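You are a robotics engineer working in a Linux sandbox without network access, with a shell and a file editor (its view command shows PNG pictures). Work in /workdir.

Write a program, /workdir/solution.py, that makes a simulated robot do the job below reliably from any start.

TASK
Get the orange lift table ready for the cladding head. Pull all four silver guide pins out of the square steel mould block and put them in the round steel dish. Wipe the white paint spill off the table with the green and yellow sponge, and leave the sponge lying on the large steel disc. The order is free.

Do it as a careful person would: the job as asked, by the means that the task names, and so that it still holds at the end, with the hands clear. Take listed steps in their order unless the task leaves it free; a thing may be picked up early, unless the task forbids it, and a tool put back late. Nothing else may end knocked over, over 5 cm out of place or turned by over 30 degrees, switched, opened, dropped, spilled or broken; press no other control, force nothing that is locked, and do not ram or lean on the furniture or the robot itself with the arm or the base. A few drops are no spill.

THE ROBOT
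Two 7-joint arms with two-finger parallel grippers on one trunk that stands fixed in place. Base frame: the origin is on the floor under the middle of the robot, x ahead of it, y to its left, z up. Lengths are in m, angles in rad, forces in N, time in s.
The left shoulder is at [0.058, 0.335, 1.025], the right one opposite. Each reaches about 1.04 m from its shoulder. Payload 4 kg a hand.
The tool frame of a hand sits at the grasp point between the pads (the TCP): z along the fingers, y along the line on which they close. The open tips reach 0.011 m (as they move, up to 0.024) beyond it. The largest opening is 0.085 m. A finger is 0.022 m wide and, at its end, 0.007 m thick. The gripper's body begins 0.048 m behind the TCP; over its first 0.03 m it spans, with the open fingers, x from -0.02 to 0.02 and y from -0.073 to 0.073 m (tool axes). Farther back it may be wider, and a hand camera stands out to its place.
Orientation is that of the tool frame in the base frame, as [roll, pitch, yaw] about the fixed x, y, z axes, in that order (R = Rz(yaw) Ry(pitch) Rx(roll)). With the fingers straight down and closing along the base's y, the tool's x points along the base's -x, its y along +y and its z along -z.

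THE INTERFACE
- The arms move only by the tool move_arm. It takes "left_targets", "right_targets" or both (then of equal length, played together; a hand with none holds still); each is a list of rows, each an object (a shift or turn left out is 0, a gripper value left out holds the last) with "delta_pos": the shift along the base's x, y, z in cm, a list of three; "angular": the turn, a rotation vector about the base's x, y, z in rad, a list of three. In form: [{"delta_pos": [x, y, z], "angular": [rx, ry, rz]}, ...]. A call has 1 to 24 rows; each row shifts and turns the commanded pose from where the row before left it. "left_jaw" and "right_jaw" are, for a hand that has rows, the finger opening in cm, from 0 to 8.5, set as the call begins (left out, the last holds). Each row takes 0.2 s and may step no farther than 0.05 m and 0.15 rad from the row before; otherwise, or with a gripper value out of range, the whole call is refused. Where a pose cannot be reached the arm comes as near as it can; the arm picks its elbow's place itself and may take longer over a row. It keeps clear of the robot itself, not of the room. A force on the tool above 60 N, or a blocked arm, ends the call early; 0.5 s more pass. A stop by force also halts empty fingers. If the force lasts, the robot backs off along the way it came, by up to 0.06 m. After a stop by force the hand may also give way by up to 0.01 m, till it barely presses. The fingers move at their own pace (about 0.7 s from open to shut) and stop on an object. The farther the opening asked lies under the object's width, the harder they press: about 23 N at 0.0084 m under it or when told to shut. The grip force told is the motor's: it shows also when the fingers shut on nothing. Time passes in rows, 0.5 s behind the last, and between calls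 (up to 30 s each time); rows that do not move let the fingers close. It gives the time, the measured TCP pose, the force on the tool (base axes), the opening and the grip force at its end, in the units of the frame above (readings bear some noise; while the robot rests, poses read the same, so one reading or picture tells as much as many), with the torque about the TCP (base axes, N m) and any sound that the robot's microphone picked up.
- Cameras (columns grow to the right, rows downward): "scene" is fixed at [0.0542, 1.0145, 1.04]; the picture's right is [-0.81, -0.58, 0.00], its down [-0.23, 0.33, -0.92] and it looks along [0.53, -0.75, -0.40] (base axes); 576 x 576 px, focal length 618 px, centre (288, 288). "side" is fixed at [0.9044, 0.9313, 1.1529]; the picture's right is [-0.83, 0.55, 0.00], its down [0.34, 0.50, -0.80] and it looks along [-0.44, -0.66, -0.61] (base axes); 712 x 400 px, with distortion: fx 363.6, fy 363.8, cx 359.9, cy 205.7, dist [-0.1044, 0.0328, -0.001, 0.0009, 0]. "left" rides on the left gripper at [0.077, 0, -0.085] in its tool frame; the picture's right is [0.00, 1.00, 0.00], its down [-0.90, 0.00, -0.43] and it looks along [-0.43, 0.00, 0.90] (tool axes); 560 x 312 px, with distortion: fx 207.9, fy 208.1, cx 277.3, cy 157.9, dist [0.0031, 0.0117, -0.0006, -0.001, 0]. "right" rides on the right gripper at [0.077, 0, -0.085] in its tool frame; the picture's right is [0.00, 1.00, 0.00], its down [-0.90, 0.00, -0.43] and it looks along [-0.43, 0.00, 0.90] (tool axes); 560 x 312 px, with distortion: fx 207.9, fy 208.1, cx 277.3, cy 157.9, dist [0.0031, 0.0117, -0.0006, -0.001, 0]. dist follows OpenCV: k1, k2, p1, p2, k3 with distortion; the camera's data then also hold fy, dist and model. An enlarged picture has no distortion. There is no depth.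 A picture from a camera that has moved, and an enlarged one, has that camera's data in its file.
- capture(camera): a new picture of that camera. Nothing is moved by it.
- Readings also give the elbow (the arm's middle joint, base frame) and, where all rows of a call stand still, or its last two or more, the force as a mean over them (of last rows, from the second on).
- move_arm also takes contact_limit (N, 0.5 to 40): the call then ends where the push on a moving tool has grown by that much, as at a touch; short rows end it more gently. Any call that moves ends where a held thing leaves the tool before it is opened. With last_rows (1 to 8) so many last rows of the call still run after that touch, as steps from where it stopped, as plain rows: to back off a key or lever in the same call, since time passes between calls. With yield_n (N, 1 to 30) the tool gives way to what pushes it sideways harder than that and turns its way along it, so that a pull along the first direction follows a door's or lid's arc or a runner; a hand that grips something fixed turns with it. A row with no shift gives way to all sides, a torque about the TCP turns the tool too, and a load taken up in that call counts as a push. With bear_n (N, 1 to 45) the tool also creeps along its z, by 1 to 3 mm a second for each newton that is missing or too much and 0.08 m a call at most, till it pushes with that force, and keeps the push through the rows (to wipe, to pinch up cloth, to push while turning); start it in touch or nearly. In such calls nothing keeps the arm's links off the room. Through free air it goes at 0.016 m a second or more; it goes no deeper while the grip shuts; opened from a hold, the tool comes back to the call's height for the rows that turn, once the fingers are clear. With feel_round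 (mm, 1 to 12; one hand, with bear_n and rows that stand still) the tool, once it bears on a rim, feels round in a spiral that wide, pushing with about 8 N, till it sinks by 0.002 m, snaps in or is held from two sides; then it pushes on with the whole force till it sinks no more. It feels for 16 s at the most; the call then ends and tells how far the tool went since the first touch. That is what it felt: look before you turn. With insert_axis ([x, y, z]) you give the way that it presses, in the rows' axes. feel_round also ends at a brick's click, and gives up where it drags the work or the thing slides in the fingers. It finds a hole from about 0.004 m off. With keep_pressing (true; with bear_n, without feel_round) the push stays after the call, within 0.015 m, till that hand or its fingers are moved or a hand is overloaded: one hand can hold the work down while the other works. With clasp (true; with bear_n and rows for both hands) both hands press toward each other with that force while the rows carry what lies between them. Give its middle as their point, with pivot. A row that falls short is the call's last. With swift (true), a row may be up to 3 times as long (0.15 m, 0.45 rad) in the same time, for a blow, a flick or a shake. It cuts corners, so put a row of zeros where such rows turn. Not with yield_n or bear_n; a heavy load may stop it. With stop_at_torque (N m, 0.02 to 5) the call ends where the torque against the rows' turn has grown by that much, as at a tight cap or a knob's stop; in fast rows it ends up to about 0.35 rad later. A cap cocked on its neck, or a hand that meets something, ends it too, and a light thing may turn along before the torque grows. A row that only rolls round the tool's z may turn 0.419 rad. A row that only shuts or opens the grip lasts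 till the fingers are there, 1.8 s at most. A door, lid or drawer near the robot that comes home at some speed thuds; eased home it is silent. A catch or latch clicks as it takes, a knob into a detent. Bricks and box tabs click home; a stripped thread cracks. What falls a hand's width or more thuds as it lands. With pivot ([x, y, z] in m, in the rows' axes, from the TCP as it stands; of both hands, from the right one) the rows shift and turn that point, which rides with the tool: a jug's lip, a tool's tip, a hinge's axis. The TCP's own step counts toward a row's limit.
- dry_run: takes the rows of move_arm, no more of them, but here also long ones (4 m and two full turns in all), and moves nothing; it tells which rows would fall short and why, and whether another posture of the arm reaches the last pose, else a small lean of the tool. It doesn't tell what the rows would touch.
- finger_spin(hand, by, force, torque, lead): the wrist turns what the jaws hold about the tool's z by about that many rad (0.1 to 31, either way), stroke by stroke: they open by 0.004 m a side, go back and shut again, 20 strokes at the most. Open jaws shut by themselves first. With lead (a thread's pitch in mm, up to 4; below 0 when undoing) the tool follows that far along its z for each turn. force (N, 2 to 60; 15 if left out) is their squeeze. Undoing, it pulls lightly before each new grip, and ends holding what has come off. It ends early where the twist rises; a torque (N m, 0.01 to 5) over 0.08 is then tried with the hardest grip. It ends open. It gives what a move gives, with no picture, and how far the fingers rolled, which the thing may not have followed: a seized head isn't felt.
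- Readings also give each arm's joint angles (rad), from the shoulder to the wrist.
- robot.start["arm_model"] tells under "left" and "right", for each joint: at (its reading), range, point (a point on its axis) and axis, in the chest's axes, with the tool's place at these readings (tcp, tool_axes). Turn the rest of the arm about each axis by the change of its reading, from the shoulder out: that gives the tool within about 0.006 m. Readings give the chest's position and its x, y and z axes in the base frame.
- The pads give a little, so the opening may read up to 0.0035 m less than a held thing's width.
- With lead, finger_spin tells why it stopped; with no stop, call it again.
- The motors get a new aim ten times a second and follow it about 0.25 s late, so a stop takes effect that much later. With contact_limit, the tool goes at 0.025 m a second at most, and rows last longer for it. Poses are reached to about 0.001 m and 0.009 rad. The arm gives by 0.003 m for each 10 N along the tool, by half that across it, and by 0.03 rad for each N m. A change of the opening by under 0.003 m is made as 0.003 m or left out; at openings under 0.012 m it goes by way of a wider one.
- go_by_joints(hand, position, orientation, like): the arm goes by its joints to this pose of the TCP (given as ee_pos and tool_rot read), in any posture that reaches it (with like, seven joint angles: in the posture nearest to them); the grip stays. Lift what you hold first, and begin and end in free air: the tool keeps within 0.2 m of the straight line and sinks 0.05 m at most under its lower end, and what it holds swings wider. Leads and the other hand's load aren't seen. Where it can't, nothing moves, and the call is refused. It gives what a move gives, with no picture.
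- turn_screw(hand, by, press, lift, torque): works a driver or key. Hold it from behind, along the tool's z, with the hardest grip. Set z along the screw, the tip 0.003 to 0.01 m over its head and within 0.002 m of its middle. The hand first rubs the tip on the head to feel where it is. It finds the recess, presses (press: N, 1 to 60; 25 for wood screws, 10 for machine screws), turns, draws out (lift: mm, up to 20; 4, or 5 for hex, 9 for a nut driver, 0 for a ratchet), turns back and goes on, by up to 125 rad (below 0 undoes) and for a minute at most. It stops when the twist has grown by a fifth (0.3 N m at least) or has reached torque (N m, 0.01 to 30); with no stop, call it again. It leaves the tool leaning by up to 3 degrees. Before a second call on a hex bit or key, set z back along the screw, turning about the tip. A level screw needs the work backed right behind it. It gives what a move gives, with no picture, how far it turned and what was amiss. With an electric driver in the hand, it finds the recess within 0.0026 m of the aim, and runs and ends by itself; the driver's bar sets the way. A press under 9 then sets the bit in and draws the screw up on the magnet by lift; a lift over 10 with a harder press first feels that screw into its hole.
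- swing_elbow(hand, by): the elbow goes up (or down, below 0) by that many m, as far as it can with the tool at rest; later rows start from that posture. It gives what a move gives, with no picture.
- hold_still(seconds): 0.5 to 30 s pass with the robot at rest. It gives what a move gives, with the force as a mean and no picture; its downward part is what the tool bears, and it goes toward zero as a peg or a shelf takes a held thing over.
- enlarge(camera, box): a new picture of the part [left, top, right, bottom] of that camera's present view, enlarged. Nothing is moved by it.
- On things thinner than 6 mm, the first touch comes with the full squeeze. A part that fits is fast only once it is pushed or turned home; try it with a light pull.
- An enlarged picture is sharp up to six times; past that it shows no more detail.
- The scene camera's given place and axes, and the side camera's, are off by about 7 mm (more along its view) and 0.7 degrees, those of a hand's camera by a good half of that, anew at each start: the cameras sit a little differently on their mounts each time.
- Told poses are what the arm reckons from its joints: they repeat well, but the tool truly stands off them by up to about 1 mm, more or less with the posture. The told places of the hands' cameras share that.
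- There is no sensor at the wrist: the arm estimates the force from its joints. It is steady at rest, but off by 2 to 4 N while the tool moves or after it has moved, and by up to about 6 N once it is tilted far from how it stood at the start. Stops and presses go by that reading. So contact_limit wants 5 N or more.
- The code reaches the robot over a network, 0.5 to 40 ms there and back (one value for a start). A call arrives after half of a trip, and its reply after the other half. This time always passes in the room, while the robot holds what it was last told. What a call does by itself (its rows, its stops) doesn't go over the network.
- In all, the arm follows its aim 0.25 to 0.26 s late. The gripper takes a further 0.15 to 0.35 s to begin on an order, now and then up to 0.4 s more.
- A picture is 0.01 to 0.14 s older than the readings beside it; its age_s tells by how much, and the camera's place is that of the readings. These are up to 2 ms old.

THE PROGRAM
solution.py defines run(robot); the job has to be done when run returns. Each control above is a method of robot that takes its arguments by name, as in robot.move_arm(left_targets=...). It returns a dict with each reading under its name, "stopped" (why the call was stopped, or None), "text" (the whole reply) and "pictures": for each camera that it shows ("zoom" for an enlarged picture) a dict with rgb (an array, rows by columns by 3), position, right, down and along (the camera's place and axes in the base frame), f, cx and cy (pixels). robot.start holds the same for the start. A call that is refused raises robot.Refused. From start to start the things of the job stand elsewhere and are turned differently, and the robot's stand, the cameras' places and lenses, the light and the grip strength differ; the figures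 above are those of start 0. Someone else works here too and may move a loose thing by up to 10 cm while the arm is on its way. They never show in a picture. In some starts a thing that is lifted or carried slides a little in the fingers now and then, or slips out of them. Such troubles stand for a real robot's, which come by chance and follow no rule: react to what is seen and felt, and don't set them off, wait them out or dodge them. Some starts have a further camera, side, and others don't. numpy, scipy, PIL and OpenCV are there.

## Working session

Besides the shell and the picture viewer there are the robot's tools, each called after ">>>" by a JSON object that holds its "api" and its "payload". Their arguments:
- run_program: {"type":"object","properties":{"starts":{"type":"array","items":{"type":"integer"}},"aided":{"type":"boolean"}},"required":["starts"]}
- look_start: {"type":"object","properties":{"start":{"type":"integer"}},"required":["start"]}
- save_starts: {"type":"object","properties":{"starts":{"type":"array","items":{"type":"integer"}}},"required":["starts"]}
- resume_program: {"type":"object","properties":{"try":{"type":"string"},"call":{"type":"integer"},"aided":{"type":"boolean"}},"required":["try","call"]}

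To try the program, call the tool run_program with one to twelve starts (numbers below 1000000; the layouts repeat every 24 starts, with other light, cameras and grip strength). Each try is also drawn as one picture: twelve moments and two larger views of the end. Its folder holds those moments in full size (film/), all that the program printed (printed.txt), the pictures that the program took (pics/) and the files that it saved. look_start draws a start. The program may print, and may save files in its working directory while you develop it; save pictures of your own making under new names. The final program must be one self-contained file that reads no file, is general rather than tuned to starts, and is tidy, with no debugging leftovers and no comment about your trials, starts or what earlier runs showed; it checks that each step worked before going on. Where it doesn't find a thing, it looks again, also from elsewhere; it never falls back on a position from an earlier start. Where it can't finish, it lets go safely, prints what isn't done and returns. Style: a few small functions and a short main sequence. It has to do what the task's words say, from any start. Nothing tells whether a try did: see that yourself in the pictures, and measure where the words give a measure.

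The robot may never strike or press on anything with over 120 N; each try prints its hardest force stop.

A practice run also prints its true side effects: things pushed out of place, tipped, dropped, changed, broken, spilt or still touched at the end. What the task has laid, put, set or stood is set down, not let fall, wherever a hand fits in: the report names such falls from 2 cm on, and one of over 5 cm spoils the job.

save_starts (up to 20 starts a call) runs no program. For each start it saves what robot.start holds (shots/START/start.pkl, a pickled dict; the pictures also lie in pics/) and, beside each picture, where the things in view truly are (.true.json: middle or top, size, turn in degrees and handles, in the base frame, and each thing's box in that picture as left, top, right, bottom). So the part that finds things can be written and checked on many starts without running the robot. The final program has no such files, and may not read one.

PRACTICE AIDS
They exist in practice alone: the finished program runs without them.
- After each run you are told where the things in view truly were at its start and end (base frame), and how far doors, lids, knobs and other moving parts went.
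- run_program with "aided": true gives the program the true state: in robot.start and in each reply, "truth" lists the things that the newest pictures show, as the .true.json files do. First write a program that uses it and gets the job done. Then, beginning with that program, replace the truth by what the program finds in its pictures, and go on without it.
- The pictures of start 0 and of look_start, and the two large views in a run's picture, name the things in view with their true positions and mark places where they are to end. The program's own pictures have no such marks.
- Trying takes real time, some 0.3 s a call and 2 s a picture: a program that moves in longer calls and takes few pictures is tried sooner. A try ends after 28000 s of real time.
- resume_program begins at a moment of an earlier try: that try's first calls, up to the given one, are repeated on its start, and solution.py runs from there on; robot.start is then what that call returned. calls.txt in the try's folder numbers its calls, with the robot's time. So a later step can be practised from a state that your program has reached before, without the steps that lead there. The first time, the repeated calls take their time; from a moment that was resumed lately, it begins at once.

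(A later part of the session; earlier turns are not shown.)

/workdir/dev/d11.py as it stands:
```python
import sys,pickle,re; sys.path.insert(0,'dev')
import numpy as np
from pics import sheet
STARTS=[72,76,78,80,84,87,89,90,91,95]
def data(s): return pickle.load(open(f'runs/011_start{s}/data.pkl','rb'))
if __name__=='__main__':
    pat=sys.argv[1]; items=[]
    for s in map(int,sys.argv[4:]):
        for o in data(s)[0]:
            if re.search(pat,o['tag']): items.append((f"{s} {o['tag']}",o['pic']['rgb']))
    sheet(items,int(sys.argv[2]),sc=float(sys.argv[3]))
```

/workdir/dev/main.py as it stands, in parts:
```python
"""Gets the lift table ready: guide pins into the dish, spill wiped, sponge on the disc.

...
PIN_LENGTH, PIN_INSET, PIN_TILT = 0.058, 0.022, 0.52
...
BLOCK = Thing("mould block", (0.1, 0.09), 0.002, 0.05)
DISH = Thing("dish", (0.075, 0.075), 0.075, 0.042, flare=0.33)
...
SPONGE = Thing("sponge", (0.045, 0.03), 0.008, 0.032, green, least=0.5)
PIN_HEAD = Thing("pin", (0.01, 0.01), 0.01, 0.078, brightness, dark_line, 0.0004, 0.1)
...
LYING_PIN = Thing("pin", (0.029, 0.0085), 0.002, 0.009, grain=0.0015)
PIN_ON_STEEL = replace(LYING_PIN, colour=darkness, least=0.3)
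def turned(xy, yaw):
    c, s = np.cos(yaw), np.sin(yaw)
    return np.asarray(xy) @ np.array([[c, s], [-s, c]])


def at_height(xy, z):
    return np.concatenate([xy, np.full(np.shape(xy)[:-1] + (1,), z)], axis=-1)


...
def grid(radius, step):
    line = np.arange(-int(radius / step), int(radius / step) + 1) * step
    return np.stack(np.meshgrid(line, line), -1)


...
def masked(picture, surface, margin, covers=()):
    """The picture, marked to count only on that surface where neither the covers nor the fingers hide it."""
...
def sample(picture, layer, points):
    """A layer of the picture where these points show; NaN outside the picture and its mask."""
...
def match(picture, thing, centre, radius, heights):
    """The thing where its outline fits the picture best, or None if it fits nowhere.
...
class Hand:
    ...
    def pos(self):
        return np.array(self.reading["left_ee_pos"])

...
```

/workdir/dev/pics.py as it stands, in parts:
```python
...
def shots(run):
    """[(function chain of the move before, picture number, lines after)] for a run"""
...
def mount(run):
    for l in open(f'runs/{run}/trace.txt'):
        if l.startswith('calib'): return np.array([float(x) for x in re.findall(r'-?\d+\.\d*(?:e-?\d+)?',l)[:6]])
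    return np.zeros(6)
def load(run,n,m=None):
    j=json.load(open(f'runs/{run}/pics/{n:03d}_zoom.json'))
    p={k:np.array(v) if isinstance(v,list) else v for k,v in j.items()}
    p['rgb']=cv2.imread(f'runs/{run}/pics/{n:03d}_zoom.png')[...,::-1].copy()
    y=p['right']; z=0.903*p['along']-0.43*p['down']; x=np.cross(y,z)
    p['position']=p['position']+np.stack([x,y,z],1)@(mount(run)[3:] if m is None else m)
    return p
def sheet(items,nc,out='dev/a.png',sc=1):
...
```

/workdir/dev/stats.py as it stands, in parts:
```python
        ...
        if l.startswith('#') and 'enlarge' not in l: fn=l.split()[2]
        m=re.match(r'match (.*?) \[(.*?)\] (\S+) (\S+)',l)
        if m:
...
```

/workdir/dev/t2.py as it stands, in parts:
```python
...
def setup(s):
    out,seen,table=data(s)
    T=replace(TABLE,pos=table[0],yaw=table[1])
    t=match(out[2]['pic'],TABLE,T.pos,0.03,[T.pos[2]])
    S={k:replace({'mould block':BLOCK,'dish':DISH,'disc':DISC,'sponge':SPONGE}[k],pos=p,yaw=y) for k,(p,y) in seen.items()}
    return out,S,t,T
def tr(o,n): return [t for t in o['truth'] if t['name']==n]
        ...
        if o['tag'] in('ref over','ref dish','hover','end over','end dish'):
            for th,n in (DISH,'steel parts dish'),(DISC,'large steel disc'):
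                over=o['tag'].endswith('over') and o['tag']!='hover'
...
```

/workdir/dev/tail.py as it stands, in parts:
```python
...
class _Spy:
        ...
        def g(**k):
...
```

```bash
cd /workdir; cat > dev/t3.py <<'E'
import sys,time; sys.path.insert(0,'dev')
from t2 import *
from itertools import product
def pinsT(o): return [(np.array(t['centre']),t['tilt']) for t in tr(o,'guide pin')]
def near(o,xy):
    P=pinsT(o); c,t=min(P,key=lambda p:np.linalg.norm(p[0][:2]-xy)); return f'e{np.linalg.norm(c[:2]-xy)*1000:.0f} z{c[2]:.3f} t{t}'
for s in STARTS:
    out,S,T,T0=setup(s); L=T.pos[2]; B=S['mould block']
    heads=[replace(PIN_HEAD,pos=at_height(xy,L+0.078)) for xy in B.pos[:2] + turned(np.subtract(BLOCK.half, PIN_INSET) * list(product((1, -1), repeat=2)), B.yaw)]
    print('==',s)
    for o in out:
        tag=o['tag']; row=[]
        if tag.startswith('sponge'):
            for th in SPONGE,replace(SPONGE,colour=yellow):
                match(masked(o['pic'],T,0.006),th,T.pos,0.42,[L+0.032]); g=G[-1]
                row.append(f"{th.colour.__name__} {g[3]:.2f} e{np.linalg.norm(g[2][:2]-tr(o,'sponge')[0]['centre'][:2])*1000:.0f}")
            print('  ',tag,row); continue
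        if tag=='hover' or tag.startswith(('end','pin3')) and s!=72: continue
        hs=[h for h in heads if any(np.linalg.norm(c[:2]-h.pos[:2])<0.008 and t<5 for c,t in pinsT(o))]
        if tag.endswith('over'):
            D=replace(DISH,pos=at_height(np.array(tr(o,'steel parts dish')[0]['centre'][:2]),L+0.042))
            sp=match(masked(o['pic'],T,0.006),SPONGE,T.pos,0.42,[L+0.032])
            t0=time.time()
            match(masked(o['pic'],T,0.006,[B,D,S['disc']]+([sp] if sp else [])+hs),replace(LYING_PIN,grain=0.002),T.pos,0.4,[L+0.009]); g=G[-1]
            print('  ',tag,f'table {g[3]:.2f}',near(o,g[2][:2]),f'| block {blk} | {time.time()-t0:.1f}s')
        if tag.endswith('block'):
            match(masked(o['pic'],B,-0.01,hs),PIN_ON_STEEL,B.pos,0.14,[L+0.059]); g=G[-1]
            match(masked(o['pic'],B,0.002,hs),PIN_ON_STEEL,B.pos,0.14,[L+0.059]); g2=G[-1]
            blk=f'{g[3]:.2f} {near(o,g[2][:2])} / {g2[3]:.2f} {near(o,g2[2][:2])}'
E
time python dev/t3.py
```

```text
== 72
   ref over table 0.39 e73 z0.564 t0 | block 0.64 e70 z0.564 t0 / 0.17 e63 z0.564 t0 | 1.5s
   pin0 0.29 over table 0.59 e32 z0.548 t3 | block 0.79 e28 z0.548 t3 / 0.68 e20 z0.548 t3 | 1.3s
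   pin1 -0.07 over table 0.59 e32 z0.548 t3 | block 0.82 e31 z0.548 t3 / 0.68 e23 z0.548 t3 | 1.3s
   pin3 1.00 over table 0.59 e32 z0.548 t3 | block 0.79 e28 z0.548 t3 / 0.71 e20 z0.548 t3 | 1.3s
   sponge0 over ['green 0.92 e3', 'yellow 0.36 e15']
   sponge1 over ['green 0.70 e5', 'yellow 0.35 e10']
   end over table 0.58 e31 z0.548 t3 | block 0.82 e30 z0.548 t3 / 0.67 e1 z0.574 t85 | 1.3s
== 76
   ref over table 0.39 e73 z0.564 t0 | block 0.82 e46 z0.564 t0 / 0.14 e27 z0.564 t0 | 1.5s
   pin0 0.57 over table 0.39 e73 z0.564 t0 | block 0.77 e125 z0.564 t0 / 0.50 e136 z0.564 t0 | 1.4s
   pin1 -0.17 over table 0.39 e72 z0.564 t0 | block 0.78 e128 z0.564 t0 / 0.48 e138 z0.564 t0 | 1.4s
   pin2 0.28 over table 0.45 e49 z0.575 t87 | block 0.64 e68 z0.564 t0 / 0.51 e18 z0.575 t87 | 1.3s
   sponge0 over ['green 0.90 e1', 'yellow 0.28 e21']
   sponge1 over ['green 0.90 e7', 'yellow 0.29 e19']
== 78
   ref over table 0.39 e72 z0.564 t0 | block 0.65 e54 z0.564 t0 / 0.14 e25 z0.564 t0 | 1.3s
   pin0 0.55 over table 0.39 e70 z0.564 t0 | block 0.65 e59 z0.564 t0 / 0.62 e116 z0.558 t0 | 1.2s
   pin1 0.76 over table 0.39 e70 z0.564 t0 | block 0.65 e59 z0.564 t0 / 0.61 e117 z0.558 t0 | 1.2s
   pin2 -0.11 over table 0.39 e71 z0.564 t0 | block 0.65 e65 z0.564 t0 / 0.61 e116 z0.558 t0 | 1.2s
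   sponge0 over ['green 0.93 e4', 'yellow 0.28 e15']
   sponge1 over ['green 0.90 e4', 'yellow 0.34 e16']
== 80
   ref over table 0.38 e69 z0.564 t0 | block 0.63 e39 z0.564 t0 / 0.14 e24 z0.564 t0 | 1.4s
   pin0 0.46 over table 0.38 e70 z0.564 t0 | block 0.63 e38 z0.564 t0 / 0.52 e99 z0.554 t50 | 1.4s
   pin1 0.94 over table 0.38 e138 z0.554 t50 | block 0.63 e38 z0.564 t0 / 0.51 e100 z0.554 t50 | 1.3s
   pin2 0.79 over table 0.38 e139 z0.554 t50 | block 0.64 e38 z0.564 t0 / 0.52 e88 z0.552 t55 | 1.3s
   sponge0 over ['green 0.93 e5', 'yellow 0.32 e16']
   sponge1 over ['green 0.24 e37', 'yellow 0.40 e14']
== 84
   ref over table 0.39 e74 z0.564 t0 | block 0.64 e62 z0.564 t0 / 0.14 e24 z0.564 t0 | 1.2s
   pin0 -0.13 over table 0.39 e72 z0.564 t0 | block 0.63 e72 z0.564 t0 / 0.14 e24 z0.564 t0 | 1.3s
   pin1 0.55 over table 0.63 e3 z0.525 t87 | block 0.65 e65 z0.564 t0 / 0.42 e139 z0.564 t0 | 1.4s
   pin2 0.52 over table 0.59 e3 z0.525 t87 | block 0.64 e104 z0.564 t0 / 0.46 e155 z0.564 t0 | 1.3s
   sponge0 over ['green 0.94 e3', 'yellow 0.34 e15']
   sponge1 over ['green 0.00 e660', 'yellow 0.52 e4']
== 87
   ref over table 0.39 e69 z0.564 t0 | block 0.64 e56 z0.564 t0 / 0.14 e67 z0.564 t0 | 1.5s
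   pin0 0.22 over table 0.79 e3 z0.525 t87 | block 0.64 e63 z0.564 t0 / 0.60 e48 z0.525 t87 | 1.5s
   pin1 0.97 over table 0.79 e3 z0.525 t87 | block 0.63 e69 z0.564 t0 / 0.59 e48 z0.525 t87 | 1.4s
   pin2 0.62 over table 0.79 e4 z0.525 t87 | block 0.63 e164 z0.525 t87 / 0.61 e48 z0.525 t87 | 1.3s
   sponge0 over ['green 0.93 e5', 'yellow 0.31 e17']
   sponge1 over ['green 0.00 e558', 'yellow 0.65 e6']
== 89
   ref over table 0.39 e69 z0.564 t0 | block 0.59 e66 z0.564 t0 / 0.15 e26 z0.564 t0 | 1.4s
   pin0 0.31 over table 0.72 e2 z0.525 t87 | block 0.59 e62 z0.564 t0 / 0.51 e92 z0.525 t87 | 1.3s
   pin1 0.81 over table 0.72 e2 z0.525 t87 | block 0.60 e63 z0.564 t0 / 0.53 e93 z0.525 t87 | 1.3s
   pin2 -0.10 over table 0.72 e2 z0.525 t87 | block 0.58 e56 z0.564 t0 / 0.50 e92 z0.525 t87 | 1.2s
   sponge0 over ['green 0.92 e4', 'yellow 0.27 e63']
   sponge1 over ['green 0.93 e5', 'yellow 0.37 e17']
== 90
   ref over table 0.39 e72 z0.564 t0 | block 0.64 e64 z0.564 t0 / 0.13 e27 z0.564 t0 | 1.5s
   pin0 -0.04 over table 0.39 e73 z0.564 t0 | block 0.63 e72 z0.564 t0 / 0.13 e27 z0.564 t0 | 1.5s
   pin1 0.38 over table 0.71 e4 z0.525 t87 | block 0.64 e71 z0.564 t0 / 0.43 e136 z0.564 t0 | 1.4s
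   pin2 0.25 over table 0.76 e5 z0.525 t87 | block 0.76 e45 z0.525 t87 / 0.49 e106 z0.525 t87 | 1.4s
   sponge0 over ['green 0.93 e0', 'yellow 0.27 e12']
   sponge1 over ['green 0.88 e4', 'yellow 0.39 e11']
== 91
   ref over table 0.39 e69 z0.564 t0 | block 0.65 e64 z0.564 t0 / 0.15 e64 z0.564 t0 | 1.4s
   pin0 0.95 over table 0.39 e69 z0.564 t0 | block 0.66 e64 z0.564 t0 / 0.66 e128 z0.539 t87 | 1.3s
   pin1 0.33 over table 0.74 e2 z0.525 t87 | block 0.67 e61 z0.564 t0 / 0.64 e97 z0.525 t87 | 1.2s
   pin2 0.49 over table 0.74 e2 z0.525 t87 | block 0.64 e67 z0.525 t87 / 0.68 e97 z0.525 t87 | 1.2s
   sponge0 over ['green 0.93 e2', 'yellow 0.29 e13']
   sponge1 over ['green 0.93 e2', 'yellow 0.30 e14']
== 95
   ref over table 0.40 e69 z0.564 t0 | block 0.66 e70 z0.564 t0 / 0.17 e63 z0.564 t0 | 1.2s
   pin0 0.63 over table 0.40 e70 z0.564 t0 | block 0.66 e69 z0.564 t0 / 0.67 e137 z0.564 t0 | 1.2s
   pin1 -0.20 over table 0.39 e67 z0.564 t0 | block 0.64 e76 z0.564 t0 / 0.71 e136 z0.564 t0 | 1.3s
   pin2 -0.14 over table 0.39 e69 z0.564 t0 | block 0.67 e54 z0.564 t0 / 0.72 e133 z0.564 t0 | 1.2s
   sponge0 over ['green 0.94 e3', 'yellow 0.20 e22']
   sponge1 over ['green 0.94 e1', 'yellow 0.21 e22']
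real	3m23.420s
user	3m20.610s
sys	0m2.980s
```

```bash
cd /workdir; cat > dev/t4.py <<'E'
import sys,time; sys.path.insert(0,'dev')
from t2 import *
import pics as P
def count(p,dish,L,draw=None):
    floor=replace(dish,pos=at_height(dish.pos[:2],L+0.014+0.009))
    found=[]; sc=[]
    for k in range(5):
        q=masked(p,floor,0.017,found)
        f=match(q,replace(PIN_ON_STEEL,least=-1),dish.pos,0.055,[floor.pos[2]]); sc.append(round(float(f.contrast),2))
        found.append(replace(f,half=(0.027,0.004)))
    return sc,found
def ortho(p,c,z,r=0.085,g=0.0008):
    xy=c[:2]+grid(r,g)
    return np.nan_to_num(np.stack([sample(p,p['rgb'][...,k].astype('f4'),at_height(xy,z)) for k in range(3)],-1))
items=[]
for run in sys.argv[1:]:
    L=P.mount(run)[2]-0.05; k=0
    for fn,n,after in P.shots(run):
        if 'find' in fn and after and after[0].startswith('match dish'):
            k+=1
            if k%2: continue
            v=np.array([float(x) for x in re.search(r'\[(.*?)\]',after[0])[1].split()])
            dish=replace(DISH,pos=v[:3]); p=P.load(run,n)
            sc,found=count(p,dish,L)
            a=ortho(p,dish.pos,L+0.023).astype('u1').copy()
            for f in found[:k//2]:
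                e=[((f.pos[:2]+turned([d,0],f.yaw)-dish.pos[:2])/0.0008+106).astype(int) for d in (-0.029,0.029)]
                cv2.line(a,tuple(map(int,e[0])),tuple(map(int,e[1])),(0,255,0),1)
            items.append((' '.join(f'{int(x*100)}' for x in sc),a))
sheet(items,8)
E
time python dev/t4.py 010_start49 010_start50 010_start51 010_start53 010_start54 010_start55 010_start57 010_start59; python - <<'E'
import sys; sys.path.insert(0,'/workdir/dev')
import os; os.chdir('/workdir')
from t2 import *
for s in STARTS:
    out,S,T,T0=setup(s); o=[o for o in out if o['tag']=='sponge1 over'][0]; p=o['pic']
    g=lambda c: np.array([sample(p,cv2.blur(p['rgb'][...,k].astype('f4'),(5,5)),np.array([c]))[0] for k in range(3)])
    f=lambda v: f'{v.round()} b/g {v[2]/(v[1]+5):.2f}'
    print(s,'sponge',f(g(np.array(tr(o,'sponge')[0]['centre'])+[0,0,0.016])),'block',f(g(S['mould block'].pos+[0.06,0,0])),'disc',f(g(S['disc'].pos+[0.04,0,0])),'table',f(g(T.pos+[0.2,-0.05,0])))
E
```

```text
72 sponge [ 68. 113.  79.] b/g 0.67 block [148. 139. 131.] b/g 0.91 disc [152. 128. 116.] b/g 0.87 table [215.  89.  59.] b/g 0.63
76 sponge [57. 99. 60.] b/g 0.58 block [140. 125. 108.] b/g 0.83 disc [153. 123. 103.] b/g 0.81 table [220.  87.  52.] b/g 0.57
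78 sponge [55. 98. 59.] b/g 0.57 block [140. 129. 110.] b/g 0.82 disc [140. 114.  93.] b/g 0.78 table [207.  83.  48.] b/g 0.54
80 sponge [222. 213. 123.] b/g 0.56 block [132. 127. 116.] b/g 0.88 disc [127. 105.  89.] b/g 0.81 table [197.  85.  54.] b/g 0.60
84 sponge [215. 191. 100.] b/g 0.51 block [124. 115. 104.] b/g 0.86 disc [127. 105.  92.] b/g 0.84 table [181.  71.  45.] b/g 0.59
87 sponge [207. 189. 101.] b/g 0.52 block [117. 109.  96.] b/g 0.84 disc [145. 129. 115.] b/g 0.85 table [179.  72.  42.] b/g 0.55
89 sponge [ 67. 117.  75.] b/g 0.61 block [164. 153. 137.] b/g 0.87 disc [165. 144. 124.] b/g 0.83 table [235.  97.  61.] b/g 0.60
90 sponge [52. 98. 65.] b/g 0.63 block [113. 112. 103.] b/g 0.89 disc [129. 117. 106.] b/g 0.86 table [188.  80.  51.] b/g 0.60
91 sponge [ 66. 118.  74.] b/g 0.60 block [161. 152. 135.] b/g 0.86 disc [175. 154. 133.] b/g 0.84 table [230.  96.  60.] b/g 0.59
95 sponge [ 69. 111.  66.] b/g 0.57 block [165. 142. 120.] b/g 0.82 disc [211. 169. 142.] b/g 0.82 table [211. 164. 137.] b/g 0.81
real	0m51.067s
user	0m45.984s
sys	0m5.236s
```

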